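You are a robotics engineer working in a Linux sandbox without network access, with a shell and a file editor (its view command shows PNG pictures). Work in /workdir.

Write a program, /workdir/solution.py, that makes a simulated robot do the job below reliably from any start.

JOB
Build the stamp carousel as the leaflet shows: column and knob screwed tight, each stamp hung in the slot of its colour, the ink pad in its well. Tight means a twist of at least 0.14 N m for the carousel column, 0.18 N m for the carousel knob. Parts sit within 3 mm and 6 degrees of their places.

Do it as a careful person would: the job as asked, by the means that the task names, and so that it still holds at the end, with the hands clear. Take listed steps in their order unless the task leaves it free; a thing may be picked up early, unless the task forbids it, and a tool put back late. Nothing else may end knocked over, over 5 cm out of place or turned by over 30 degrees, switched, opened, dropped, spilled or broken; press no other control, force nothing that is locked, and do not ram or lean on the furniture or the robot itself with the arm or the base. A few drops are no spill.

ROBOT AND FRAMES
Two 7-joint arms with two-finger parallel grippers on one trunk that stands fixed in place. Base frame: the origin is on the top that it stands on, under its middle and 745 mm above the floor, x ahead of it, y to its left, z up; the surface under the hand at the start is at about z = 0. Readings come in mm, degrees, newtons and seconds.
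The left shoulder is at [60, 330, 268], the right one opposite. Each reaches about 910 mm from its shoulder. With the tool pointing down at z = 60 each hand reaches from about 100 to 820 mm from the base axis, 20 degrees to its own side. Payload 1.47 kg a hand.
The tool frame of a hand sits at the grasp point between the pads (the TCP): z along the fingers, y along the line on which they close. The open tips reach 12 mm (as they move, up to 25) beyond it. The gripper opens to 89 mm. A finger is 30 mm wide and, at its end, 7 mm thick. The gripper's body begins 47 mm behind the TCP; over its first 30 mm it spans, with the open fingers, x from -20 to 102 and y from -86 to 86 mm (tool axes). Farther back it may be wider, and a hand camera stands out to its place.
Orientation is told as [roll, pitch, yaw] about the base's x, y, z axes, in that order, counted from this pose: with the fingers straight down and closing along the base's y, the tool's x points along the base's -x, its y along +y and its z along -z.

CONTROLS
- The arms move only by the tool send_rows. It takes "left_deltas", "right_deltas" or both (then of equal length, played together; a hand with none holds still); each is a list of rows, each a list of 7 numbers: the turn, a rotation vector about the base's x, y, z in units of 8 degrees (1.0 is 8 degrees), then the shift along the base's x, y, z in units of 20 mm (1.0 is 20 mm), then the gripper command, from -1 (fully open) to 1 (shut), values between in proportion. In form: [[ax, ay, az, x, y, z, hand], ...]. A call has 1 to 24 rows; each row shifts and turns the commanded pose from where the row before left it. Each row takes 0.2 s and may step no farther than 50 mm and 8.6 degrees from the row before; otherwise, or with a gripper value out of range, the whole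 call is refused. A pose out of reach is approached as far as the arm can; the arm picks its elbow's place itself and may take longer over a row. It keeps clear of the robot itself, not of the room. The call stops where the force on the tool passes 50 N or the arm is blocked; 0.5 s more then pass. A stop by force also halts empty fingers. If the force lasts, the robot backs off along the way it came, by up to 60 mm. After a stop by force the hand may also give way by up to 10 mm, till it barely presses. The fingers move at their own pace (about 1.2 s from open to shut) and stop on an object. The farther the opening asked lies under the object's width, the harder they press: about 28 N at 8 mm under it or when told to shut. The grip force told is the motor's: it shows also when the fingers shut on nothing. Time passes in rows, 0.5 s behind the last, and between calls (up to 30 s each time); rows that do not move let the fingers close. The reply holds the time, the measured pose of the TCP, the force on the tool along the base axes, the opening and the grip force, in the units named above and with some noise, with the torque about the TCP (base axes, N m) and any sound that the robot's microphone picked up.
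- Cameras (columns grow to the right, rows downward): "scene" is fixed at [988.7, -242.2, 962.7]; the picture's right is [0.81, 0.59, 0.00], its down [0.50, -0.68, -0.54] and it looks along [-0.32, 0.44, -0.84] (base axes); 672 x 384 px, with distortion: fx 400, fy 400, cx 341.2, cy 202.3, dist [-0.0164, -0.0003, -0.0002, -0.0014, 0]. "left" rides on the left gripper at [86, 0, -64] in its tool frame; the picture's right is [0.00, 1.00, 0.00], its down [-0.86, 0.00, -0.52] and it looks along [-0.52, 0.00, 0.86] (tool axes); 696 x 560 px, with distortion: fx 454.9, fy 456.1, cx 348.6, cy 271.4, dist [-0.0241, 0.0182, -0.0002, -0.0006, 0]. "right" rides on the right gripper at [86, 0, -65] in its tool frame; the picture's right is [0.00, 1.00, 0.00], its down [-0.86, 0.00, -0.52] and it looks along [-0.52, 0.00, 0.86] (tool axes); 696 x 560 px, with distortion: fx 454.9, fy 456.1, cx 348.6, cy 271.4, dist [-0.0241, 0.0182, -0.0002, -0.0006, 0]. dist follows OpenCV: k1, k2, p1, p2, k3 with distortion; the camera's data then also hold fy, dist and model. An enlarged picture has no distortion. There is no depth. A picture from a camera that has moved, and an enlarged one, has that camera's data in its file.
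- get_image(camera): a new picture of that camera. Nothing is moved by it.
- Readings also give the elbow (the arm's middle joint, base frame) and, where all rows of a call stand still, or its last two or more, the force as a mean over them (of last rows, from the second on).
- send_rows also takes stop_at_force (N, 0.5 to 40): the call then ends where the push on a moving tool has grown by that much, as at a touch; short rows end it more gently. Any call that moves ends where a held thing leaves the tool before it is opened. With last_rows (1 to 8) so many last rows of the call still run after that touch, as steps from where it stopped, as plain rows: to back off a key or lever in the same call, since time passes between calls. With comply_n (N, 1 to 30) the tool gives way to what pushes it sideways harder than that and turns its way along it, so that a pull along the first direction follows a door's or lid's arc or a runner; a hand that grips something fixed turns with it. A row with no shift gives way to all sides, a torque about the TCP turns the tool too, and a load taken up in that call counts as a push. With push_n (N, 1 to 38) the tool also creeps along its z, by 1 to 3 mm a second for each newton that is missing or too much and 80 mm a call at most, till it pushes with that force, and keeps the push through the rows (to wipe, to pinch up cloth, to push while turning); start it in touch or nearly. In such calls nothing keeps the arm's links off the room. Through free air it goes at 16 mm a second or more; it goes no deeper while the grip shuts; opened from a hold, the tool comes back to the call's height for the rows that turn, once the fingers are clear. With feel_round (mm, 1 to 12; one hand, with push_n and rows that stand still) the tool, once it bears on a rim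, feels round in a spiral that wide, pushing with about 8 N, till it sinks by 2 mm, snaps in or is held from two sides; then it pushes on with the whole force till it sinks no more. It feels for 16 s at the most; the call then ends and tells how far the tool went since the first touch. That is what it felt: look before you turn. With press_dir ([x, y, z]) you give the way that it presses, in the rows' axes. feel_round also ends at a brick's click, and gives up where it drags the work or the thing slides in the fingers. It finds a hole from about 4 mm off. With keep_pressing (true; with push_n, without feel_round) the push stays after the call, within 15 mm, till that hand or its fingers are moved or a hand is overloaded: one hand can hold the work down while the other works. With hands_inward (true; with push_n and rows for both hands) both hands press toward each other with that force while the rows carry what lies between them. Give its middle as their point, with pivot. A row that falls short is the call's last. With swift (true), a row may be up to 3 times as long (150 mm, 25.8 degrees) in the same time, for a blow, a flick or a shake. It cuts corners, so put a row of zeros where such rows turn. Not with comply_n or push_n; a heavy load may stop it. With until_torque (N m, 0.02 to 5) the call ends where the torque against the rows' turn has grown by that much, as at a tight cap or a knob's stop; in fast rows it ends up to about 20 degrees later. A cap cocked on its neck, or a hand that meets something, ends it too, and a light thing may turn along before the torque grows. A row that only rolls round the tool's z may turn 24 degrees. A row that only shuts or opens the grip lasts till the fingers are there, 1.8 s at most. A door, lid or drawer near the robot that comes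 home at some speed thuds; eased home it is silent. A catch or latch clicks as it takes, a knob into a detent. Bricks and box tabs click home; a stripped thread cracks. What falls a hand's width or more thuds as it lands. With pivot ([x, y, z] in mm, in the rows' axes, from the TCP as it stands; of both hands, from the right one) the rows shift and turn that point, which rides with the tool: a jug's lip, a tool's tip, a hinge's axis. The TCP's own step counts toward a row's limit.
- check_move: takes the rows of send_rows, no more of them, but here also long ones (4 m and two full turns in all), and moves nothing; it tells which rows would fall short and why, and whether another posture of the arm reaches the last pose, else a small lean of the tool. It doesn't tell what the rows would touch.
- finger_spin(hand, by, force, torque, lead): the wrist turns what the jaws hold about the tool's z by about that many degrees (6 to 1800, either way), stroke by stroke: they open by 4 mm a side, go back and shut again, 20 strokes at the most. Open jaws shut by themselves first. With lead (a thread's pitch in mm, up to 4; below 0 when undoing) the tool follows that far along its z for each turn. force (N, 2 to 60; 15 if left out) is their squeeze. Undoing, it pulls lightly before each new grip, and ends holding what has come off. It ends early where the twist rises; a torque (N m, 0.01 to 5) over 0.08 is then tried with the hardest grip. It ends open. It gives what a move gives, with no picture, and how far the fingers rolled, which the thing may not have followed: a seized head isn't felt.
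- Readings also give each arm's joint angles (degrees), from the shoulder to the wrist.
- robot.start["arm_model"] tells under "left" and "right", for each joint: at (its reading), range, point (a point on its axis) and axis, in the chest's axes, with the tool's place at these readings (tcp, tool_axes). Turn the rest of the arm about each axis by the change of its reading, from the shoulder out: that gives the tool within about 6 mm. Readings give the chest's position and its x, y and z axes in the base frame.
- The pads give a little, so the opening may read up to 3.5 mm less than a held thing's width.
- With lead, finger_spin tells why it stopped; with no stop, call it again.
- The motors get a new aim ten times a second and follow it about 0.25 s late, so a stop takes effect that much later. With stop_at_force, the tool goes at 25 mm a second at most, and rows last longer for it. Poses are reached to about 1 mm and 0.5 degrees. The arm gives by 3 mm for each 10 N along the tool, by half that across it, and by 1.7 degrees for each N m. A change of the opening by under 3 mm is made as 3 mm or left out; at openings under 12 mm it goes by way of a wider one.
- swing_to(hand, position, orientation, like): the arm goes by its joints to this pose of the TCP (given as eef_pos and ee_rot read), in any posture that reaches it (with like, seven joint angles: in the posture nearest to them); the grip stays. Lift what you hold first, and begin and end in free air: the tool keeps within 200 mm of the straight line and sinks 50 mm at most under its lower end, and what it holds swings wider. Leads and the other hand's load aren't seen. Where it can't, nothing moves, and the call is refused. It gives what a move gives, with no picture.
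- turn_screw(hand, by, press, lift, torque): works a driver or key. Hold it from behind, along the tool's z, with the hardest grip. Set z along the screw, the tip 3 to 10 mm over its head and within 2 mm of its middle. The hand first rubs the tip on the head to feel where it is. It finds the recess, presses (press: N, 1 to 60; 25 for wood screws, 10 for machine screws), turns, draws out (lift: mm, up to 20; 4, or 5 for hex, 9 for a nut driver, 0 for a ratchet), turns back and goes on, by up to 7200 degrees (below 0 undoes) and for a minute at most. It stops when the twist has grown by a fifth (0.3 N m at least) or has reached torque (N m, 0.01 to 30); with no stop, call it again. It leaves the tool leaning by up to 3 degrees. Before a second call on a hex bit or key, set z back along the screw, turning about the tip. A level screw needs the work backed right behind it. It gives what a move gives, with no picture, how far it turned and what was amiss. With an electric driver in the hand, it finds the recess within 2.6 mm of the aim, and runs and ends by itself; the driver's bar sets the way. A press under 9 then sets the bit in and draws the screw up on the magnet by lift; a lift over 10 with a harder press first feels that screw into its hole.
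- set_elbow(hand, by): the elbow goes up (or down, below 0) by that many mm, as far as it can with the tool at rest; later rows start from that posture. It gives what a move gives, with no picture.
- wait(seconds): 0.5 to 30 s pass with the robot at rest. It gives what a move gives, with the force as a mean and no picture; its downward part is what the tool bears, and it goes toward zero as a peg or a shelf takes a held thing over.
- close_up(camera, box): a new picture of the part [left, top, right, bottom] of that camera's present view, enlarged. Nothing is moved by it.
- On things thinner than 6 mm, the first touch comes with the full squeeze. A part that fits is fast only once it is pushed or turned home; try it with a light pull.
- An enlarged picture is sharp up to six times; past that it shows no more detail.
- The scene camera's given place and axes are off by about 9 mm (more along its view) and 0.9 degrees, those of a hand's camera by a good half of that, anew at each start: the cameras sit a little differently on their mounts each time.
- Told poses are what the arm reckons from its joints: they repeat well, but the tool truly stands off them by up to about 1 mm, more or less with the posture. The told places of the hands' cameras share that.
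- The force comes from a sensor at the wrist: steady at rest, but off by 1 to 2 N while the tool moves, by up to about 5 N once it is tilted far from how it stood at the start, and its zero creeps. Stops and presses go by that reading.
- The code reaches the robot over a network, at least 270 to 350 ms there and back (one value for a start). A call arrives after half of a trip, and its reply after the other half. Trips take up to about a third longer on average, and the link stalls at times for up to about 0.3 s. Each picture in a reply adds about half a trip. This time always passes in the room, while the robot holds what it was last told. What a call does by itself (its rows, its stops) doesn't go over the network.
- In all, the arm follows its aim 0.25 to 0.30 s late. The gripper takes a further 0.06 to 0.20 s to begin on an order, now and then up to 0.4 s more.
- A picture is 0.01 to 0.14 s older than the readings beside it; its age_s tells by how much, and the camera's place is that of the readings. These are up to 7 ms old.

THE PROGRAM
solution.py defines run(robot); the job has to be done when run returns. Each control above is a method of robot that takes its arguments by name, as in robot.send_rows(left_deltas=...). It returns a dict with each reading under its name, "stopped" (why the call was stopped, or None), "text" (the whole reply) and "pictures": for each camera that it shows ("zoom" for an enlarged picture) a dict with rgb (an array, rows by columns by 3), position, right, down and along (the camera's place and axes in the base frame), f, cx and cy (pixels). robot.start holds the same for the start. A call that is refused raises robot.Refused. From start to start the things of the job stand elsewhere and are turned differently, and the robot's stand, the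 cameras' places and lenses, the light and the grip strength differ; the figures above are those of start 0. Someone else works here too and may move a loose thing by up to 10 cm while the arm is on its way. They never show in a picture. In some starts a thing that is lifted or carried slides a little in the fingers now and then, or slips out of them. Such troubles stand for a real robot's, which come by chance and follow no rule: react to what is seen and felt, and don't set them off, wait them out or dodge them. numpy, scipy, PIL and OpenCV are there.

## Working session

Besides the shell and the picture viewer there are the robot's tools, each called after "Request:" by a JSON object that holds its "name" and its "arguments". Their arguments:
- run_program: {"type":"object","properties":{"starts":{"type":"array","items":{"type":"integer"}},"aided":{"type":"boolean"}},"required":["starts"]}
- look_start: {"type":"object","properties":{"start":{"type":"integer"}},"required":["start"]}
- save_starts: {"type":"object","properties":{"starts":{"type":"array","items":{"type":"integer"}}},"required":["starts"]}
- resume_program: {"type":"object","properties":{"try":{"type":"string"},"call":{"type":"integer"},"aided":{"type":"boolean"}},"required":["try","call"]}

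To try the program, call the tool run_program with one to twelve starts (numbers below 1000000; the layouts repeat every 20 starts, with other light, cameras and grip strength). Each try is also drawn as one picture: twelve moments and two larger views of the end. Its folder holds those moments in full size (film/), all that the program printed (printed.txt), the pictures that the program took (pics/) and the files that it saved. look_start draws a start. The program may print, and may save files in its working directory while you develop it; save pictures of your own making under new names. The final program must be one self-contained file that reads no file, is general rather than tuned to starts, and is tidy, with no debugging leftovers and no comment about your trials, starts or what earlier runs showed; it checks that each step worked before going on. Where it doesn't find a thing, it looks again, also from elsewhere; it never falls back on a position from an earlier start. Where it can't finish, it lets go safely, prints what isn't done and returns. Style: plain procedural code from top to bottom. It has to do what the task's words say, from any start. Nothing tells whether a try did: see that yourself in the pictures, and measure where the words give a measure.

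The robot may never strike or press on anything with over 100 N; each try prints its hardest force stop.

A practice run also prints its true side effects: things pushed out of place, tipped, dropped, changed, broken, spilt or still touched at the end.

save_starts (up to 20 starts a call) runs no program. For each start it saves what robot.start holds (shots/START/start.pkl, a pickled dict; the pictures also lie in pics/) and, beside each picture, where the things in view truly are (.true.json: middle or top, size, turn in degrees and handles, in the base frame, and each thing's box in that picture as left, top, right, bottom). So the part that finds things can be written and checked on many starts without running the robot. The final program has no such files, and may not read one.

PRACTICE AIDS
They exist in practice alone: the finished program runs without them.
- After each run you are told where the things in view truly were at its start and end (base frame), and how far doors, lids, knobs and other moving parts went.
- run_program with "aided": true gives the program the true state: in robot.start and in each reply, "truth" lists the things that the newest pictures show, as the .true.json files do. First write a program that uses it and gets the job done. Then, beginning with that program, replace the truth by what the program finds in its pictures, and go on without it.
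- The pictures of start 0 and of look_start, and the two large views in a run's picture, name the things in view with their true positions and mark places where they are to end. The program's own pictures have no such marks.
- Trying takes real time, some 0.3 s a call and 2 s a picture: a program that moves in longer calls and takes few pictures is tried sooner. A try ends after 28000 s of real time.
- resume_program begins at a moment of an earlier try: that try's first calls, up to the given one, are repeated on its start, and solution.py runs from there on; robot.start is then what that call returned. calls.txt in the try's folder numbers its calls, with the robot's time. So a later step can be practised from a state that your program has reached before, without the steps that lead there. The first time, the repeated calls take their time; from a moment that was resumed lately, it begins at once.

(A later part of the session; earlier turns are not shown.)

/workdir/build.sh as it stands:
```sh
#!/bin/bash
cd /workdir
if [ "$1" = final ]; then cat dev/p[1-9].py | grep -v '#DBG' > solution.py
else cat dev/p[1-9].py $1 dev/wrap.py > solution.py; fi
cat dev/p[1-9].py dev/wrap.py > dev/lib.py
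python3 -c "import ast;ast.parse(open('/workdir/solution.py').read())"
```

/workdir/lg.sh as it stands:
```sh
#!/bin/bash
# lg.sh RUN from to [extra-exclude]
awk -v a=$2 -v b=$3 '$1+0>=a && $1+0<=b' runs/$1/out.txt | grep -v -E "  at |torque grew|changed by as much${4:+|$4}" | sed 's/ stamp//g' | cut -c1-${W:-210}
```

Request:
{"name": "run_program", "arguments": {"starts": [1000,1001,1002,1003,1004,1005,1006,1007,1008,1009]}}

```text
start 1000: the program ran to its end; ended at 1143 s after 543 calls; force stops 0; side effects: none; picture: runs/050_start1000/film.png
truly, at the start (base frame, mm): stamp carousel base middle [540.0, 200.0, 16.0], turned 14.0 degrees; bearing ring middle [590.0, 20.0, 21.0], turned 0.0 degrees; red office stamp middle [514.0, 671.0, 38.0], turned 34.0 degrees; orange office stamp middle [712.0, 521.0, 30.0], turned -7.0 degrees; yellow office stamp middle [437.0, 673.0, 38.0], turned -40.0 degrees; green office stamp middle [708.0, 667.0, 30.0], turned -165.0 degrees; teal office stamp middle [754.0, 565.0, 13.0], turned -73.0 degrees; blue office stamp middle [499.0, 523.0, 38.0], turned -56.0 degrees; purple office stamp middle [580.0, 673.0, 38.0], turned 159.0 degrees; pink office stamp middle [552.0, 542.0, 38.0], turned 40.0 degrees; slotted wheel middle [472.0, -103.0, 22.0], turned 100.0 degrees; spacer sleeve middle [654.0, -38.0, 16.0], turned -65.0 degrees; clip dish middle [610.0, -121.0, 15.0], turned 68.0 degrees; blue ink pad tin middle [417.0, 579.0, 18.0], turned -110.0 degrees; carousel column middle [435.0, 20.0, 67.0], turned 0.0 degrees; carousel knob middle [718.0, -182.0, 16.0], turned 54.0 degrees
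truly, at the end (base frame, mm): stamp carousel base middle [540.0, 200.0, 16.0], turned 13.0 degrees; red office stamp middle [509.0, 133.0, 73.0], turned -60.0 degrees; orange office stamp middle [544.0, 159.0, 73.0], turned -87.0 degrees; yellow office stamp middle [552.0, 202.0, 73.0], turned -58.0 degrees; green office stamp middle [527.0, 237.0, 73.0], turned 26.0 degrees; teal office stamp middle [484.0, 245.0, 73.0], turned 53.0 degrees; blue office stamp middle [449.0, 220.0, 73.0], turned -117.0 degrees; purple office stamp middle [440.0, 178.0, 73.0], turned 141.0 degrees; pink office stamp middle [464.0, 140.0, 73.0], turned 67.0 degrees; slotted wheel middle [496.0, 189.0, 90.0], turned 12.0 degrees; clip dish middle [497.0, 190.0, 128.0], turned 121.0 degrees; blue ink pad tin middle [627.0, 201.0, 22.0], turned 13.0 degrees; carousel knob middle [496.0, 190.0, 141.0], turned 11.0 degrees; stamp board middle [540.0, 555.0, 4.0], turned 90.0 degrees; stamp carousel leaflet middle [263.0, 257.0, 133.0], turned 87.0 degrees; yellow t-shirt middle [229.0, 674.0, 30.0], its own corners (two of the hem, then the upper outer ends) [[247.0, 771.0, 6.0], [305.0, 621.0, 7.0], [265.0, 631.0, 6.0], [185.0, 754.0, 9.0]], the middle of its top edge [222.0, 646.0, 8.0], 22% lying open
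sleeve: the fingers did not get hold of the sleeve
The carousel is built.

start 1001: the program ran to its end; ended at 1263 s after 586 calls; force stops 0; side effects: none; picture: runs/050_start1001/film.png
truly, at the start (base frame, mm): stamp carousel base middle [551.0, 239.0, 16.0], turned -112.0 degrees; bearing ring middle [590.0, 20.0, 21.0], turned 0.0 degrees; red office stamp middle [647.0, 710.0, 30.0], turned -154.0 degrees; orange office stamp middle [580.0, 534.0, 38.0], turned 9.0 degrees; yellow office stamp middle [546.0, 467.0, 38.0], turned 179.0 degrees; green office stamp middle [648.0, 546.0, 38.0], turned -55.0 degrees; teal office stamp middle [442.0, 528.0, 38.0], turned -84.0 degrees; blue office stamp middle [558.0, 732.0, 13.0], turned 1.0 degrees; purple office stamp middle [591.0, 611.0, 38.0], turned 78.0 degrees; pink office stamp middle [744.0, 573.0, 13.0], turned 106.0 degrees; slotted wheel middle [484.0, -109.0, 22.0], turned 15.0 degrees; spacer sleeve middle [510.0, 20.0, 16.0], turned 0.0 degrees; clip dish middle [657.0, -47.0, 15.0], turned -173.0 degrees; blue ink pad tin middle [426.0, 652.0, 18.0], turned 153.0 degrees; carousel column middle [435.0, 20.0, 67.0], turned 0.0 degrees; carousel knob middle [715.0, -147.0, 16.0], turned -106.0 degrees
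truly, at the end (base frame, mm): stamp carousel base middle [551.0, 239.0, 16.0], turned -112.0 degrees; red office stamp middle [513.0, 301.0, 73.0], turned 153.0 degrees; orange office stamp middle [515.0, 256.0, 73.0], turned 19.0 degrees; yellow office stamp middle [549.0, 226.0, 73.0], turned -142.0 degrees; green office stamp middle [592.0, 228.0, 73.0], turned -136.0 degrees; teal office stamp middle [623.0, 261.0, 73.0], turned -133.0 degrees; blue office stamp middle [621.0, 305.0, 73.0], turned -153.0 degrees; purple office stamp middle [587.0, 335.0, 73.0], turned 149.0 degrees; pink office stamp middle [545.0, 332.0, 73.0], turned -128.0 degrees; slotted wheel middle [568.0, 281.0, 90.0], turned -110.0 degrees; clip dish middle [568.0, 280.0, 128.0], turned 133.0 degrees; blue ink pad tin middle [500.0, 169.0, 22.0], turned 68.0 degrees; carousel knob middle [568.0, 281.0, 141.0], turned -179.0 degrees; stamp board middle [540.0, 555.0, 4.0], turned 90.0 degrees; stamp carousel leaflet middle [287.0, 234.0, 133.0], turned 88.0 degrees; yellow t-shirt middle [229.0, 674.0, 30.0], its own corners (two of the hem, then the upper outer ends) [[247.0, 771.0, 6.0], [305.0, 621.0, 7.0], [265.0, 631.0, 6.0], [185.0, 754.0, 9.0]], the middle of its top edge [222.0, 646.0, 8.0], 22% lying open
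dish: the fingers did not get hold of the dish
blue stamp: stopped in row 5 (left hand): the held thing left the tool; the commanded pose is now the measured one
The carousel is built.

start 1002: the program ran to its end; ended at 1359 s after 637 calls; force stops 0; side effects: none; picture: runs/050_start1002/film.png
truly, at the start (base frame, mm): stamp carousel base middle [553.0, 268.0, 16.0], turned 10.0 degrees; bearing ring middle [590.0, 20.0, 21.0], turned 0.0 degrees; red office stamp middle [577.0, 532.0, 38.0], turned -155.0 degrees; orange office stamp middle [705.0, 608.0, 30.0], turned 177.0 degrees; yellow office stamp middle [749.0, 525.0, 13.0], turned -89.0 degrees; green office stamp middle [437.0, 592.0, 38.0], turned -56.0 degrees; teal office stamp middle [451.0, 466.0, 38.0], turned 59.0 degrees; blue office stamp middle [584.0, 483.0, 38.0], turned -172.0 degrees; purple office stamp middle [603.0, 726.0, 13.0], turned -167.0 degrees; pink office stamp middle [711.0, 690.0, 30.0], turned -21.0 degrees; slotted wheel middle [472.0, -103.0, 22.0], turned 100.0 degrees; spacer sleeve middle [587.0, -223.0, 8.0], turned 64.0 degrees; clip dish middle [701.0, -114.0, 13.0], turned -167.0 degrees; blue ink pad tin middle [487.0, 672.0, 18.0], turned 110.0 degrees; carousel column middle [435.0, 20.0, 67.0], turned 0.0 degrees; carousel knob middle [603.0, -101.0, 24.0], turned -169.0 degrees
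truly, at the end (base frame, mm): stamp carousel base middle [553.0, 269.0, 16.0], turned 10.0 degrees; red office stamp middle [518.0, 203.0, 73.0], turned 111.0 degrees; orange office stamp middle [557.0, 227.0, 73.0], turned -95.0 degrees; yellow office stamp middle [566.0, 271.0, 73.0], turned -135.0 degrees; green office stamp middle [542.0, 308.0, 73.0], turned -44.0 degrees; teal office stamp middle [498.0, 318.0, 73.0], turned -50.0 degrees; blue office stamp middle [461.0, 293.0, 73.0], turned 86.0 degrees; purple office stamp middle [452.0, 251.0, 73.0], turned -108.0 degrees; pink office stamp middle [476.0, 213.0, 73.0], turned 22.0 degrees; slotted wheel middle [509.0, 261.0, 90.0], turned 10.0 degrees; clip dish middle [509.0, 260.0, 128.0], turned 73.0 degrees; blue ink pad tin middle [640.0, 263.0, 22.0], turned 10.0 degrees; carousel knob middle [509.0, 261.0, 141.0], turned -146.0 degrees; stamp board middle [540.0, 555.0, 4.0], turned 90.0 degrees; stamp carousel leaflet middle [259.0, 251.0, 133.0], turned 86.0 degrees; yellow t-shirt middle [229.0, 674.0, 30.0], its own corners (two of the hem, then the upper outer ends) [[247.0, 771.0, 6.0], [305.0, 621.0, 7.0], [265.0, 631.0, 6.0], [185.0, 754.0, 9.0]], the middle of its top edge [222.0, 646.0, 8.0], 22% lying open
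teal stamp: stopped in row 6 (left hand): the held thing left the tool; the commanded pose is now the measured one
purple stamp: the purple stamp slipped out of the fingers
The carousel is built.

start 1003: the program ran to its end; ended at 1241 s after 558 calls; force stops 0; side effects: none; picture: runs/050_start1003/film.png
truly, at the start (base frame, mm): stamp carousel base middle [599.0, 270.0, 16.0], turned -81.0 degrees; bearing ring middle [574.0, 25.0, 21.0], turned 6.0 degrees; red office stamp middle [564.0, 706.0, 30.0], turned -142.0 degrees; orange office stamp middle [629.0, 722.0, 13.0], turned 1.0 degrees; yellow office stamp middle [631.0, 627.0, 38.0], turned -118.0 degrees; green office stamp middle [710.0, 658.0, 30.0], turned -120.0 degrees; teal office stamp middle [474.0, 731.0, 13.0], turned -173.0 degrees; blue office stamp middle [521.0, 493.0, 38.0], turned -139.0 degrees; purple office stamp middle [487.0, 595.0, 38.0], turned 119.0 degrees; pink office stamp middle [628.0, 513.0, 38.0], turned -140.0 degrees; slotted wheel middle [482.0, -195.0, 22.0], turned -149.0 degrees; spacer sleeve middle [495.0, 17.0, 16.0], turned 6.0 degrees; clip dish middle [671.0, -143.0, 15.0], turned 101.0 degrees; blue ink pad tin middle [413.0, 587.0, 18.0], turned 173.0 degrees; carousel column middle [420.0, 9.0, 67.0], turned 6.0 degrees; carousel knob middle [678.0, -63.0, 24.0], turned 22.0 degrees
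truly, at the end (base frame, mm): stamp carousel base middle [599.0, 270.0, 16.0], turned -81.0 degrees; red office stamp middle [535.0, 305.0, 73.0], turned -133.0 degrees; orange office stamp middle [558.0, 267.0, 73.0], turned -127.0 degrees; yellow office stamp middle [603.0, 258.0, 73.0], turned 132.0 degrees; green office stamp middle [640.0, 283.0, 73.0], turned -2.0 degrees; teal office stamp middle [649.0, 326.0, 73.0], turned -75.0 degrees; blue office stamp middle [624.0, 363.0, 73.0], turned -97.0 degrees; purple office stamp middle [581.0, 372.0, 73.0], turned 8.0 degrees; pink office stamp middle [544.0, 347.0, 73.0], turned 170.0 degrees; slotted wheel middle [592.0, 315.0, 90.0], turned -80.0 degrees; clip dish middle [592.0, 315.0, 128.0], turned -135.0 degrees; blue ink pad tin middle [592.0, 184.0, 22.0], turned 99.0 degrees; carousel knob middle [592.0, 315.0, 141.0], turned 41.0 degrees; stamp board middle [540.0, 555.0, 4.0], turned 90.0 degrees; stamp carousel leaflet middle [255.0, 254.0, 133.0], turned 90.0 degrees; yellow t-shirt middle [229.0, 674.0, 30.0], its own corners (two of the hem, then the upper outer ends) [[247.0, 771.0, 6.0], [305.0, 621.0, 7.0], [265.0, 631.0, 6.0], [185.0, 754.0, 9.0]], the middle of its top edge [222.0, 646.0, 8.0], 22% lying open
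The carousel is built.

start 1004: the program ran to its end; ended at 1154 s after 539 calls; force stops 0; side effects: none; picture: runs/050_start1004/film.png
truly, at the start (base frame, mm): stamp carousel base middle [595.0, 227.0, 16.0], turned -93.0 degrees; bearing ring middle [590.0, 20.0, 21.0], turned 0.0 degrees; red office stamp middle [537.0, 714.0, 30.0], turned -34.0 degrees; orange office stamp middle [421.0, 469.0, 38.0], turned 17.0 degrees; yellow office stamp middle [674.0, 649.0, 38.0], turned -101.0 degrees; green office stamp middle [484.0, 486.0, 38.0], turned 90.0 degrees; teal office stamp middle [584.0, 556.0, 38.0], turned -173.0 degrees; blue office stamp middle [745.0, 481.0, 13.0], turned 93.0 degrees; purple office stamp middle [639.0, 508.0, 38.0], turned -9.0 degrees; pink office stamp middle [422.0, 646.0, 38.0], turned 178.0 degrees; slotted wheel middle [491.0, -135.0, 22.0], turned -12.0 degrees; spacer sleeve middle [426.0, -17.0, 16.0], turned 72.0 degrees; clip dish middle [651.0, -71.0, 15.0], turned 72.0 degrees; blue ink pad tin middle [408.0, 549.0, 18.0], turned -9.0 degrees; carousel column middle [435.0, 20.0, 67.0], turned 0.0 degrees; carousel knob middle [684.0, -242.0, 16.0], turned -42.0 degrees
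truly, at the end (base frame, mm): stamp carousel base middle [595.0, 227.0, 16.0], turned -93.0 degrees; red office stamp middle [539.0, 272.0, 73.0], turned -80.0 degrees; orange office stamp middle [556.0, 231.0, 73.0], turned 47.0 degrees; yellow office stamp middle [597.0, 213.0, 73.0], turned -39.0 degrees; green office stamp middle [637.0, 229.0, 73.0], turned 28.0 degrees; teal office stamp middle [655.0, 271.0, 73.0], turned -158.0 degrees; blue office stamp middle [639.0, 312.0, 73.0], turned 9.0 degrees; purple office stamp middle [598.0, 329.0, 73.0], turned 66.0 degrees; pink office stamp middle [557.0, 313.0, 73.0], turned 86.0 degrees; slotted wheel middle [597.0, 271.0, 90.0], turned -91.0 degrees; clip dish middle [596.0, 272.0, 128.0], turned 54.0 degrees; blue ink pad tin middle [570.0, 144.0, 22.0], turned -93.0 degrees; carousel knob middle [597.0, 272.0, 141.0], turned 27.0 degrees; stamp board middle [540.0, 555.0, 4.0], turned 90.0 degrees; stamp carousel leaflet middle [264.0, 245.0, 133.0], turned 90.0 degrees; yellow t-shirt middle [229.0, 674.0, 30.0], its own corners (two of the hem, then the upper outer ends) [[247.0, 771.0, 6.0], [305.0, 621.0, 7.0], [265.0, 631.0, 6.0], [185.0, 754.0, 9.0]], the middle of its top edge [222.0, 646.0, 8.0], 22% lying open
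dish: the fingers did not get hold of the dish
The carousel is built.

start 1005: the program ran to its end; ended at 1514 s after 712 calls; force stops 0; side effects: none; picture: runs/050_start1005/film.png
truly, at the start (base frame, mm): stamp carousel base middle [512.0, 271.0, 16.0], turned -105.0 degrees; bearing ring middle [590.0, 20.0, 21.0], turned 0.0 degrees; red office stamp middle [712.0, 626.0, 30.0], turned -52.0 degrees; orange office stamp middle [539.0, 735.0, 13.0], turned 6.0 degrees; yellow office stamp middle [744.0, 570.0, 13.0], turned -105.0 degrees; green office stamp middle [483.0, 647.0, 38.0], turned -99.0 degrees; teal office stamp middle [598.0, 712.0, 30.0], turned 10.0 degrees; blue office stamp middle [470.0, 475.0, 38.0], turned -64.0 degrees; purple office stamp middle [416.0, 658.0, 38.0], turned 138.0 degrees; pink office stamp middle [598.0, 503.0, 38.0], turned 128.0 degrees; slotted wheel middle [492.0, -186.0, 22.0], turned 84.0 degrees; spacer sleeve middle [631.0, -43.0, 16.0], turned 42.0 degrees; clip dish middle [709.0, -149.0, 12.0], turned 29.0 degrees; blue ink pad tin middle [480.0, 555.0, 18.0], turned -164.0 degrees; carousel column middle [435.0, 20.0, 67.0], turned 0.0 degrees; carousel knob middle [718.0, -59.0, 16.0], turned 40.0 degrees
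truly, at the end (base frame, mm): stamp carousel base middle [512.0, 272.0, 16.0], turned -105.0 degrees; red office stamp middle [467.0, 329.0, 73.0], turned -90.0 degrees; orange office stamp middle [475.0, 286.0, 73.0], turned -32.0 degrees; yellow office stamp middle [510.0, 260.0, 73.0], turned 139.0 degrees; green office stamp middle [554.0, 266.0, 73.0], turned 112.0 degrees; teal office stamp middle [580.0, 301.0, 73.0], turned -32.0 degrees; blue office stamp middle [572.0, 346.0, 73.0], turned -47.0 degrees; purple office stamp middle [537.0, 373.0, 73.0], turned -146.0 degrees; pink office stamp middle [493.0, 366.0, 73.0], turned -126.0 degrees; slotted wheel middle [523.0, 316.0, 90.0], turned -104.0 degrees; clip dish middle [523.0, 316.0, 128.0], turned 48.0 degrees; blue ink pad tin middle [472.0, 195.0, 22.0], turned -104.0 degrees; carousel knob middle [523.0, 315.0, 141.0], turned 77.0 degrees; stamp board middle [540.0, 555.0, 4.0], turned 90.0 degrees; stamp carousel leaflet middle [259.0, 255.0, 133.0], turned 86.0 degrees; yellow t-shirt middle [229.0, 674.0, 30.0], its own corners (two of the hem, then the upper outer ends) [[247.0, 771.0, 6.0], [305.0, 621.0, 7.0], [265.0, 631.0, 6.0], [185.0, 754.0, 9.0]], the middle of its top edge [222.0, 646.0, 8.0], 22% lying open
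wheel: the wheel slipped out of the fingers
sleeve: the fingers did not get hold of the sleeve
red stamp: stopped in row 9 (left hand): the held thing left the tool; the commanded pose is now the measured one
orange stamp: stopped in row 14 (left hand): the held thing left the tool; the commanded pose is now the measured one
orange stamp: stopped in row 24 (left hand): the held thing left the tool; the commanded pose is now the measured one
orange stamp: the orange stamp slipped out of the fingers
pad: stopped in row 12 (left hand): the held thing left the tool; the commanded pose is now the measured one
pad: stopped in row 10 (left hand): the held thing left the tool; the commanded pose is now the measured one
The carousel is built.

start 1006: the program ran to its end; ended at 1089 s after 508 calls; force stops 0; side effects: none; picture: runs/050_start1006/film.png
truly, at the start (base frame, mm): stamp carousel base middle [555.0, 242.0, 16.0], turned -87.0 degrees; bearing ring middle [590.0, 20.0, 21.0], turned 0.0 degrees; red office stamp middle [750.0, 477.0, 13.0], turned 71.0 degrees; orange office stamp middle [696.0, 712.0, 30.0], turned -167.0 degrees; yellow office stamp middle [530.0, 712.0, 30.0], turned 25.0 degrees; green office stamp middle [711.0, 660.0, 30.0], turned -67.0 degrees; teal office stamp middle [505.0, 608.0, 38.0], turned 48.0 degrees; blue office stamp middle [439.0, 532.0, 38.0], turned -62.0 degrees; purple office stamp middle [681.0, 554.0, 38.0], turned -140.0 degrees; pink office stamp middle [556.0, 644.0, 38.0], turned 104.0 degrees; slotted wheel middle [472.0, -103.0, 22.0], turned 100.0 degrees; spacer sleeve middle [634.0, 9.0, 16.0], turned -34.0 degrees; clip dish middle [660.0, -129.0, 15.0], turned 173.0 degrees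; blue ink pad tin middle [581.0, 466.0, 18.0], turned -171.0 degrees; carousel column middle [435.0, 20.0, 67.0], turned 0.0 degrees; carousel knob middle [592.0, -59.0, 24.0], turned -94.0 degrees
truly, at the end (base frame, mm): stamp carousel base middle [554.0, 242.0, 16.0], turned -87.0 degrees; red office stamp middle [495.0, 283.0, 73.0], turned 113.0 degrees; orange office stamp middle [514.0, 242.0, 73.0], turned -165.0 degrees; yellow office stamp middle [557.0, 230.0, 73.0], turned -105.0 degrees; green office stamp middle [596.0, 249.0, 73.0], turned -6.0 degrees; teal office stamp middle [609.0, 292.0, 73.0], turned 24.0 degrees; blue office stamp middle [589.0, 331.0, 73.0], turned -42.0 degrees; purple office stamp middle [547.0, 345.0, 73.0], turned -59.0 degrees; pink office stamp middle [509.0, 324.0, 73.0], turned -11.0 degrees; slotted wheel middle [552.0, 287.0, 90.0], turned -85.0 degrees; clip dish middle [552.0, 287.0, 128.0], turned -97.0 degrees; blue ink pad tin middle [539.0, 156.0, 22.0], turned 93.0 degrees; carousel knob middle [552.0, 287.0, 141.0], turned -89.0 degrees; stamp board middle [540.0, 555.0, 4.0], turned 90.0 degrees; stamp carousel leaflet middle [258.0, 235.0, 133.0], turned 95.0 degrees; yellow t-shirt middle [229.0, 674.0, 30.0], its own corners (two of the hem, then the upper outer ends) [[247.0, 771.0, 6.0], [305.0, 621.0, 7.0], [265.0, 631.0, 6.0], [185.0, 754.0, 9.0]], the middle of its top edge [222.0, 646.0, 8.0], 22% lying open
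The carousel is built.

start 1007: the program ran to its end; ended at 1095 s after 502 calls; force stops 0; side effects: none; picture: runs/050_start1007/film.png
truly, at the start (base frame, mm): stamp carousel base middle [536.0, 253.0, 16.0], turned -132.0 degrees; bearing ring middle [590.0, 20.0, 21.0], turned 0.0 degrees; red office stamp middle [714.0, 686.0, 30.0], turned -68.0 degrees; orange office stamp middle [710.0, 520.0, 30.0], turned -51.0 degrees; yellow office stamp middle [424.0, 545.0, 38.0], turned 7.0 degrees; green office stamp middle [509.0, 638.0, 38.0], turned -156.0 degrees; teal office stamp middle [628.0, 581.0, 38.0], turned 155.0 degrees; blue office stamp middle [407.0, 626.0, 38.0], turned -115.0 degrees; purple office stamp middle [678.0, 594.0, 38.0], turned 170.0 degrees; pink office stamp middle [602.0, 665.0, 38.0], turned 122.0 degrees; slotted wheel middle [503.0, -153.0, 22.0], turned 175.0 degrees; spacer sleeve middle [710.0, -12.0, 8.0], turned 157.0 degrees; clip dish middle [644.0, -204.0, 12.0], turned -4.0 degrees; blue ink pad tin middle [445.0, 484.0, 18.0], turned -101.0 degrees; carousel column middle [435.0, 20.0, 67.0], turned 0.0 degrees; carousel knob middle [632.0, -74.0, 24.0], turned 0.0 degrees
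truly, at the end (base frame, mm): stamp carousel base middle [536.0, 253.0, 16.0], turned -132.0 degrees; red office stamp middle [524.0, 325.0, 73.0], turned -122.0 degrees; orange office stamp middle [508.0, 284.0, 73.0], turned -64.0 degrees; yellow office stamp middle [528.0, 244.0, 73.0], turned 24.0 degrees; green office stamp middle [567.0, 228.0, 73.0], turned 84.0 degrees; teal office stamp middle [609.0, 247.0, 73.0], turned 81.0 degrees; blue office stamp middle [625.0, 287.0, 73.0], turned -114.0 degrees; purple office stamp middle [605.0, 327.0, 73.0], turned 144.0 degrees; pink office stamp middle [565.0, 344.0, 73.0], turned -177.0 degrees; slotted wheel middle [566.0, 286.0, 90.0], turned -133.0 degrees; clip dish middle [566.0, 286.0, 128.0], turned 128.0 degrees; blue ink pad tin middle [466.0, 203.0, 22.0], turned 48.0 degrees; carousel knob middle [566.0, 286.0, 141.0], turned 2.0 degrees; stamp board middle [542.0, 556.0, 4.0], turned 95.0 degrees; stamp carousel leaflet middle [256.0, 242.0, 133.0], turned 89.0 degrees; yellow t-shirt middle [229.0, 674.0, 30.0], its own corners (two of the hem, then the upper outer ends) [[247.0, 771.0, 6.0], [305.0, 621.0, 7.0], [265.0, 631.0, 6.0], [185.0, 754.0, 9.0]], the middle of its top edge [222.0, 646.0, 8.0], 22% lying open
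sleeve: the fingers did not get hold of the sleeve
The carousel is built.

start 1008: the program ran to its end; ended at 1357 s after 616 calls; force stops 0; side effects: none; picture: runs/050_start1008/film.png
truly, at the start (base frame, mm): stamp carousel base middle [615.0, 214.0, 16.0], turned -15.0 degrees; bearing ring middle [590.0, 20.0, 21.0], turned 0.0 degrees; red office stamp middle [512.0, 626.0, 38.0], turned -95.0 degrees; orange office stamp middle [626.0, 599.0, 38.0], turned -144.0 degrees; yellow office stamp middle [427.0, 490.0, 38.0], turned 14.0 degrees; green office stamp middle [636.0, 536.0, 38.0], turned -115.0 degrees; teal office stamp middle [412.0, 543.0, 38.0], turned 1.0 degrees; blue office stamp middle [520.0, 544.0, 38.0], turned -133.0 degrees; purple office stamp middle [733.0, 504.0, 13.0], turned 102.0 degrees; pink office stamp middle [528.0, 746.0, 13.0], turned -10.0 degrees; slotted wheel middle [475.0, -176.0, 22.0], turned -97.0 degrees; spacer sleeve middle [638.0, -29.0, 16.0], turned 72.0 degrees; clip dish middle [629.0, -86.0, 15.0], turned 91.0 degrees; blue ink pad tin middle [718.0, 633.0, 14.0], turned -164.0 degrees; carousel column middle [435.0, 20.0, 67.0], turned 0.0 degrees; carousel knob middle [686.0, -69.0, 24.0], turned 5.0 degrees
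truly, at the end (base frame, mm): stamp carousel base middle [615.0, 214.0, 16.0], turned -15.0 degrees; red office stamp middle [556.0, 170.0, 73.0], turned 131.0 degrees; orange office stamp middle [600.0, 175.0, 73.0], turned 130.0 degrees; yellow office stamp middle [627.0, 210.0, 73.0], turned -75.0 degrees; green office stamp middle [623.0, 254.0, 73.0], turned -176.0 degrees; teal office stamp middle [589.0, 281.0, 73.0], turned 75.0 degrees; blue office stamp middle [545.0, 276.0, 73.0], turned 105.0 degrees; purple office stamp middle [515.0, 242.0, 73.0], turned 169.0 degrees; pink office stamp middle [522.0, 198.0, 73.0], turned 45.0 degrees; slotted wheel middle [572.0, 226.0, 90.0], turned -16.0 degrees; clip dish middle [571.0, 226.0, 128.0], turned 117.0 degrees; blue ink pad tin middle [691.0, 173.0, 22.0], turned 165.0 degrees; carousel knob middle [571.0, 226.0, 141.0], turned 33.0 degrees; stamp board middle [531.0, 565.0, 4.0], turned 86.0 degrees; stamp carousel leaflet middle [260.0, 245.0, 133.0], turned 90.0 degrees; yellow t-shirt middle [229.0, 674.0, 30.0], its own corners (two of the hem, then the upper outer ends) [[247.0, 771.0, 6.0], [305.0, 621.0, 7.0], [265.0, 631.0, 6.0], [185.0, 754.0, 9.0]], the middle of its top edge [222.0, 646.0, 8.0], 22% lying open
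wheel: stopped in row 9 (left hand): the held thing left the tool; the commanded pose is now the measured one
dish: stopped in row 5 (left hand): the held thing left the tool; the commanded pose is now the measured one
purple stamp: the purple stamp slipped out of the fingers
The carousel is built.

start 1009: the program ran to its end; ended at 1060 s after 491 calls; force stops 0; side effects: none; picture: runs/050_start1009/film.png
truly, at the start (base frame, mm): stamp carousel base middle [563.0, 257.0, 16.0], turned 77.0 degrees; bearing ring middle [590.0, 20.0, 21.0], turned 0.0 degrees; red office stamp middle [531.0, 561.0, 38.0], turned 55.0 degrees; orange office stamp middle [492.0, 617.0, 38.0], turned 97.0 degrees; yellow office stamp middle [405.0, 645.0, 38.0], turned 166.0 degrees; green office stamp middle [639.0, 528.0, 38.0], turned 36.0 degrees; teal office stamp middle [694.0, 715.0, 30.0], turned -137.0 degrees; blue office stamp middle [713.0, 605.0, 30.0], turned 144.0 degrees; purple office stamp middle [456.0, 510.0, 38.0], turned 147.0 degrees; pink office stamp middle [393.0, 487.0, 38.0], turned 67.0 degrees; slotted wheel middle [475.0, -174.0, 22.0], turned -156.0 degrees; spacer sleeve middle [557.0, -27.0, 16.0], turned -164.0 degrees; clip dish middle [713.0, -196.0, 11.0], turned 176.0 degrees; blue ink pad tin middle [506.0, 698.0, 15.0], turned 22.0 degrees; carousel column middle [435.0, 20.0, 67.0], turned 0.0 degrees; carousel knob middle [619.0, -91.0, 24.0], turned 21.0 degrees
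truly, at the end (base frame, mm): stamp carousel base middle [563.0, 257.0, 16.0], turned 77.0 degrees; red office stamp middle [608.0, 200.0, 73.0], turned 10.0 degrees; orange office stamp middle [603.0, 243.0, 73.0], turned 96.0 degrees; yellow office stamp middle [568.0, 269.0, 73.0], turned -162.0 degrees; green office stamp middle [523.0, 264.0, 73.0], turned -39.0 degrees; teal office stamp middle [498.0, 229.0, 73.0], turned 178.0 degrees; blue office stamp middle [502.0, 185.0, 73.0], turned 143.0 degrees; purple office stamp middle [538.0, 158.0, 73.0], turned 11.0 degrees; pink office stamp middle [582.0, 164.0, 73.0], turned -23.0 degrees; slotted wheel middle [553.0, 214.0, 90.0], turned 75.0 degrees; clip dish middle [553.0, 214.0, 128.0], turned -159.0 degrees; blue ink pad tin middle [603.0, 335.0, 22.0], turned 77.0 degrees; carousel knob middle [553.0, 213.0, 141.0], turned 30.0 degrees; stamp board middle [540.0, 555.0, 4.0], turned 90.0 degrees; stamp carousel leaflet middle [261.0, 235.0, 133.0], turned 92.0 degrees; yellow t-shirt middle [229.0, 674.0, 30.0], its own corners (two of the hem, then the upper outer ends) [[247.0, 771.0, 6.0], [305.0, 621.0, 7.0], [265.0, 631.0, 6.0], [185.0, 754.0, 9.0]], the middle of its top edge [222.0, 646.0, 8.0], 22% lying open
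The carousel is built.
```

```bash
cd /workdir; mkdir -p bak050 && cp dev/p?.py bak050/; cat chk2.py; python3 chk2.py <<'E'
1000 13 496 189 12 509 133 544 159 552 202 527 237 484 245 449 220 440 178 464 140
1001 -112 568 281 -110 513 301 515 256 549 226 592 228 623 261 621 305 587 335 545 332
1002 10 509 261 10 518 203 557 227 566 271 542 308 498 318 461 293 452 251 476 213
1003 -81 592 315 -80 535 305 558 267 603 258 640 283 649 326 624 363 581 372 544 347
1004 -93 597 271 -91 539 272 556 231 597 213 637 229 655 271 639 312 598 329 557 313
1005 -105 523 316 -104 467 329 475 286 510 260 554 266 580 301 572 346 537 373 493 366
1006 -87 552 287 -85 495 283 514 242 557 230 596 249 609 292 589 331 547 345 509 324
1007 -132 566 286 -133 524 325 508 284 528 244 567 228 609 247 625 287 605 327 565 344
1008 -15 572 226 -16 556 170 600 175 627 210 623 254 589 281 545 276 515 242 522 198
1009 77 553 214 75 608 200 603 243 568 269 523 264 498 229 502 185 538 158 582 164
E
for d in runs/050_*; do echo -n "$(basename $d) "; grep -h twists $d/out.txt | sed 's/.*twists //; s/rest.*//' | awk '{printf "%s %s %s | ", $(NF-2), $(NF-1), $NF}'; echo; done
```

```text
"""lines: start baseyaw wheelx wheely wheelyaw  red(x y) orange yellow green teal blue purple pink"""
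import sys,numpy as np
for l in sys.stdin:
    v=list(map(float,l.split()))
    if not v: continue
    s,by,wx,wy,wa=v[:5]; P=np.array(v[5:]).reshape(8,2)-[wx,wy]; a=np.radians(wa+45*(np.arange(8)-2))
    r=P[:,0]*np.cos(a)+P[:,1]*np.sin(a); t=-P[:,0]*np.sin(a)+P[:,1]*np.cos(a)
    print(int(s),'wheel-base %.0f  r %.1f..%.1f  |t|<=%.1f'%((wa-by+180)%360-180,r.min(),r.max(),abs(t).max()))
1000 wheel-base -1  r 56.3..58.5  |t|<=1.1
1001 wheel-base 2  r 55.9..58.6  |t|<=1.0
1002 wheel-base 0  r 57.4..58.8  |t|<=1.3
1003 wheel-base 1  r 57.7..58.8  |t|<=1.3
1004 wheel-base 2  r 57.3..58.7  |t|<=1.0
1005 wheel-base 1  r 56.6..58.9  |t|<=1.0
1006 wheel-base 2  r 56.7..58.9  |t|<=1.0
1007 wheel-base -1  r 56.6..59.0  |t|<=1.1
1008 wheel-base -1  r 56.8..59.2  |t|<=1.2
1009 wheel-base -2  r 56.7..58.7  |t|<=1.0
050_start1000 13.8 20.0 24.1] | 22.9 24.0 26.0] | 
050_start1001 11.4 6.2 9.4] | 22.0 26.0 26.1] | 
050_start1002 16.6 19.6 23.5] | 21.0 25.0 27.1] | 
050_start1003 20.6 18.3 15.3] | 22.0 24.0 19.0] | 
050_start1004 16.7 19.6 26.1] | 23.1 24.0 27.0] | 
050_start1005 10.0 17.6 20.6] | 20.9 17.9 13.0] | 
050_start1006 17.8 19.6 23.8] | 23.9 23.1 20.1] | 
050_start1007 7.6 -2.5 -0.5] | 22.9 18.0 15.0] | 
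050_start1008 18.6 18.1 25.8] | 14.0 18.0 16.0] | 
050_start1009 14.0 20.2 23.5] | 19.1 17.9 16.1] | 
```

View /workdir/runs/050_start1005/film.png

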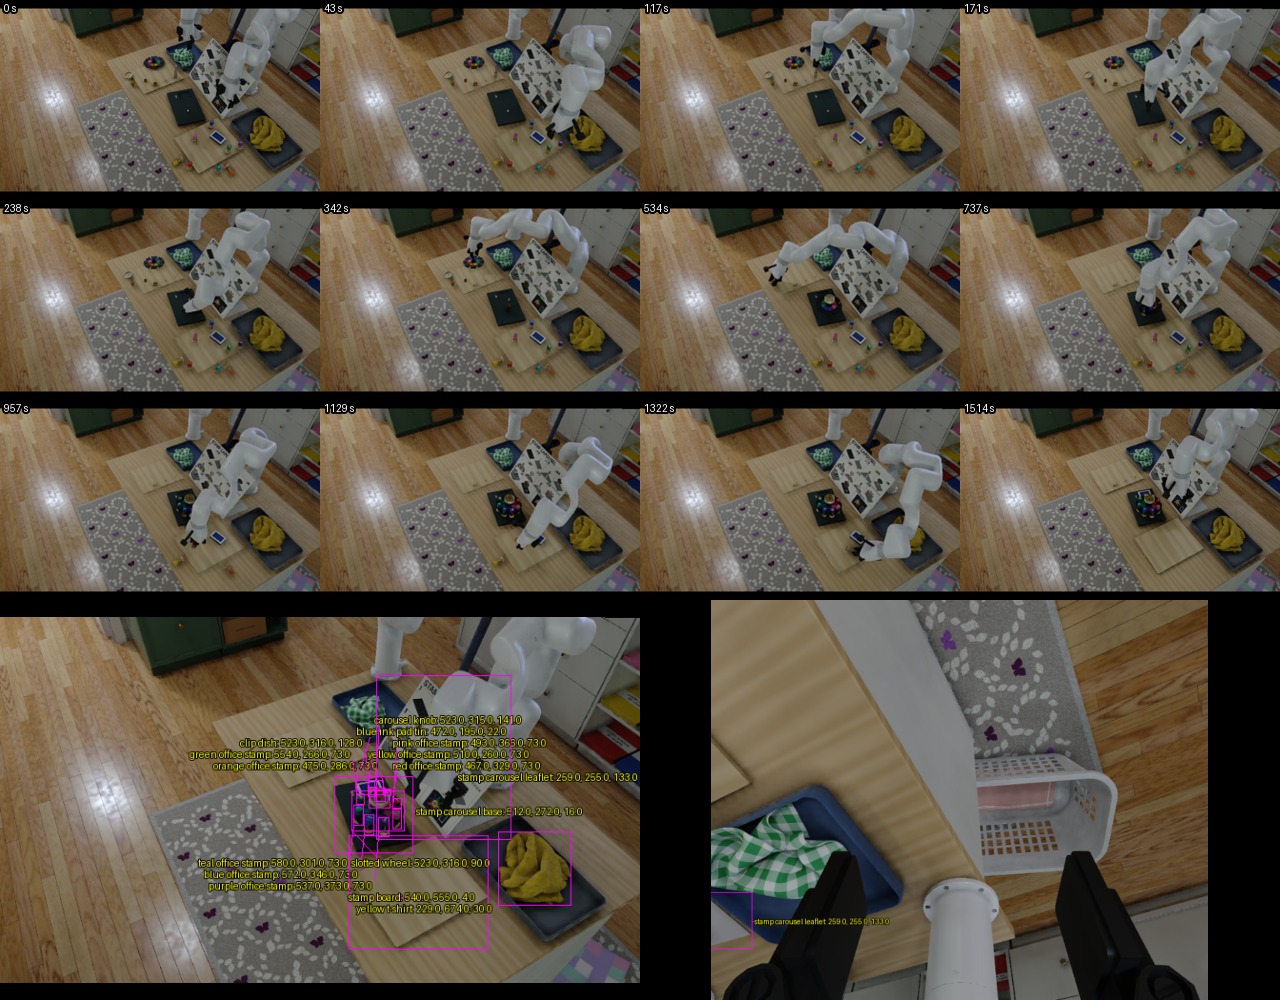

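```bash
cd /workdir && for s in 1001 1003 1005 1007 1008 1009; do grep -h twists runs/050_start$s/out.txt | sed "s/.*twists /$s /; s/\.[0-9] / /g" | cut -c1-170; done; ./build.sh final; awk 'length>120{print FILENAME": "FNR": "length}' solution.py; grep -n -i "DBG\|note(\|truth\|open(" solution.py; python3 -m pyflakes solution.py 2>&1 | head; wc -l solution.py; for d in runs/050_*; do tail -1 $d/out.txt; done; ls -ld --time-style=full-iso runs/049_start911 runs/050_start1009 | cut -c30-
```

```text
1001 [0 0 6 10 12 19 20 18 17 10 11 6 9.4] rest -0.08 -0.04 
1001 [0 4 4 4 5 7 11 16 19 17 20 19 22 26 26.1] rest 0.01 0.02 
1003 [0 3 7 -1 0 3 7 9 13 13 20 18 15.3] rest 0.03 -0.04 
1003 [0 1 1 3 3 3 8 12 16 19 15 18 19 24 20 18 15 20 24 20 18 20 16 22 24 19.0] rest -0.00 -0.01 
1005 [0 5 8 9 15 17 15 7 7 1 10 17 20.6] rest 0.02 0.03 
1005 [0 2 2 2 4 7 12 16 14 15 14 16 20 22 19 16 12 19 19 19 12 16 18 20 17 13.0] rest 0.01 -0.00 
1007 [0 2 4 5 7 13 15 21 15 13 7 -2 -0.5] rest 0.03 -0.03 
1007 [0 1 1 2 4 7 10 10 17 18 18 19 21 23 20 12 19 22 25 22 15 18 22 22 18 15.0] rest -0.00 0.00 
1008 [0 0 5 4 9 15 15 18 18 25.8] rest -0.06 -0.04 
1008 [0 2 3 -2 6 10 15 19 23 18 14 15 20 24 22 14 15 21 24 18 17 20 26 14 18 16.0] rest 0.00 0.00 
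1009 [0 3 4 10 11 14 20 23.5] rest -0.04 0.01 
1009 [0 1 2 2 3 6 13 14 15 18 18 17 18 22 16 16 13 16 20 17 15 17 19 19 17 16.1] rest -0.03 -0.03 
python3.13: No module named pyflakes
2037 solution.py
543 1142s real 1611.88 cpu 134.95
586 1263s real 1757.52 cpu 162.93
637 1359s real 1838.19 cpu 162.74
558 1241s real 1809.62 cpu 184.90
539 1154s real 1699.33 cpu 159.29
712 1513s real 2136.48 cpu 215.42
508 1089s real 1669.57 cpu 146.31
502 1095s real 1604.40 cpu 110.64
616 1357s real 1989.55 cpu 232.46
491 1060s real 1683.50 cpu 173.27
 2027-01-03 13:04:31.205956089 +0000 runs/049_start911
 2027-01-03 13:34:12.389876098 +0000 runs/050_start1009
```

```bash
cd /workdir && for s in 1000 1001 1004 1005 1007; do n=$(grep -m1 " missed" runs/050_start$s/out.txt | cut -d' ' -f1); echo "== $s"; W=175 ./lg.sh 050_start$s $((n-4)) $((n+12)) "  at |found|score|plan|TROUBLE" | head -6; done
```

```text
== 1000
139 335s seen <sleeve [653.4 -38.1 8.0] t0.0>-140 y-0.4> 0.92 was <sleeve [653.9 -37.9 8.0] t0.0>-89 y-0.0> 
142 343s missed 0.00 0.00
148 354s doubt <sleeve [653.4 -38.1 8.0] t0.0>-140 y-0.4> [<sleeve [652.2 -37.9 8.0] t0.0>163 y-0.4> -0.00] 
149 357s    >> set_elbow left hand out of reach, approached as far as the arm can: row 1
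152 359s seen <sleeve [581.5 -43.3 8.0] t0.0>138 y0.2> 1.14 was <sleeve [581.6 -43.9 8.0] t0.0>-137 y0.2> 
== 1001
163 384s seen <dish [655.8 -45.3 8.0] t0.0>-63 y-2.4> 0.98 was <dish [657.0 -45.2 8.0] t0.0>-127 y-1.7> 
166 393s missed 0.00 0.00
172 404s doubt <dish [655.8 -45.3 8.0] t0.0>-63 y-2.4> [<dish [663.5 -43.4 10.5] t5.1>-30 y0.6> 0.04] 
175 411s seen <dish [572.6 -40.8 8.0] t0.0>40 y11.2> 0.90 was <dish [571.9 -40.0 8.0] t0.0>-13 y1.2> 
178 432s gripped dish 0.00 57.80 27.80
== 1004
161 383s seen <dish [650.9 -70.6 8.0] t0.0>-47 y-7.0> 0.95 was <dish [651.1 -71.0 8.0] t0.0>54 y-0.4> 
164 398s missed 0.00 0.00
170 410s doubt <dish [650.9 -70.6 8.0] t0.0>-47 y-7.0> [<dish [651.9 -68.7 8.0] t0.0>8 y-7.0> 0.08] 
173 415s seen <dish [602.6 -47.0 8.0] t0.0>5 y2.6> 0.92 was <dish [602.2 -46.7 8.0] t0.0>-17 y-8.5> 
176 429s gripped dish 0.00 57.50 27.40
== 1005
160 396s seen <sleeve [630.7 -42.9 8.0] t0.0>52 y0.5> 0.96 was <sleeve [630.7 -43.1 10.0] t0.0>158 y0.1> 
163 404s missed 0.00 0.00
169 416s doubt <sleeve [630.7 -42.9 8.0] t0.0>52 y0.5> [<sleeve [632.3 -43.6 17.3] t0.0>-7 y0.5> -0.00] 
172 420s seen <sleeve [637.8 22.5 8.0] t0.0>101 y-3.5> 1.16 was <sleeve [638.1 23.0 8.0] t0.0>123 y-0.1> 
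175 428s gripped sleeve 0.00 18.50 25.20
== 1007
143 363s seen <sleeve [709.4 -11.8 0.0] t0.0>53 y0.9> 0.93 was <sleeve [709.1 -12.6 -0.0] t0.0>137 y-0.1> 
147 373s missed 6.44 32.90
154 385s seen <sleeve [709.1 -12.4 0.0] t0.0>157 y1.0> 0.97 was <sleeve [709.4 -11.8 0.0] t0.0>53 y0.9> 
158 395s gripped sleeve 0.00 18.40 28.20
```

```bash
cd /workdir && cat > tidy.py <<'E'
import ast,re
src=open('solution.py').read(); t=ast.parse(src)
loads=[n.id for n in ast.walk(t) if isinstance(n,ast.Name) and isinstance(n.ctx,ast.Load)]
for n in t.body:
    names=[n.name] if isinstance(n,(ast.FunctionDef,ast.ClassDef)) else [x.id for g in getattr(n,'targets',[]) for x in ast.walk(g) if isinstance(x,ast.Name)]
    for a in names:
        if a not in loads and a!='run': print('unused global',a)
    if isinstance(n,ast.FunctionDef):
        st={x.id for x in ast.walk(n) if isinstance(x,ast.Name) and isinstance(x.ctx,ast.Store)}|{a.arg for a in n.args.args}
        ld={x.id for x in ast.walk(n) if isinstance(x,ast.Name) and isinstance(x.ctx,ast.Load)}
        for a in st-ld-{'_'}: print('unused',n.name,a)
import builtins
defined=set(dir(builtins))|{x.id for x in ast.walk(t) if isinstance(x,ast.Name) and isinstance(x.ctx,ast.Store)}|{x.arg for x in ast.walk(t) if isinstance(x,ast.arg)}|{x.name for x in ast.walk(t) if isinstance(x,(ast.FunctionDef,ast.ClassDef))}|{'np','cv2','functools','Rotation'}
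print('undefined',set(loads)-defined)
E
python3 tidy.py; grep -n "^OTHER_RESTS" -A6 solution.py; md5sum solution.py; cp solution.py bak050/solution_final.py
```

```text
undefined {'trouble', 'refusal'}
583:OTHER_RESTS = {"column": [(90, 4), (90, 16), (25, 8)], "sleeve": [(90, 8), (35, 6), (0, 18)],
584-               "ring": [(25, 6), (50, 6), (90, 4), (90, 18)],
585-               "pad": [(180, 4), (90, 4), (0, 18), (180, 18)],
586-               "dish": [(11, 0), (0, 18), (180, 4), (180, 18), (90, 4)],
587-               "knob": [(180, 4), (180, 18), (70, 6), (94, 6), (0, 18)],
588-               "stamp": [(94, 6), (94, 18), (47, 2), (0, 18), (180, 8)]}
589-SURE_SCORES = {"stamp": 0.5, "column": 0.55, "knob": 0.95}  # below these, the other ways to rest are tried too
579424ca16e6671bfb7ab794ef861130  solution.py
```

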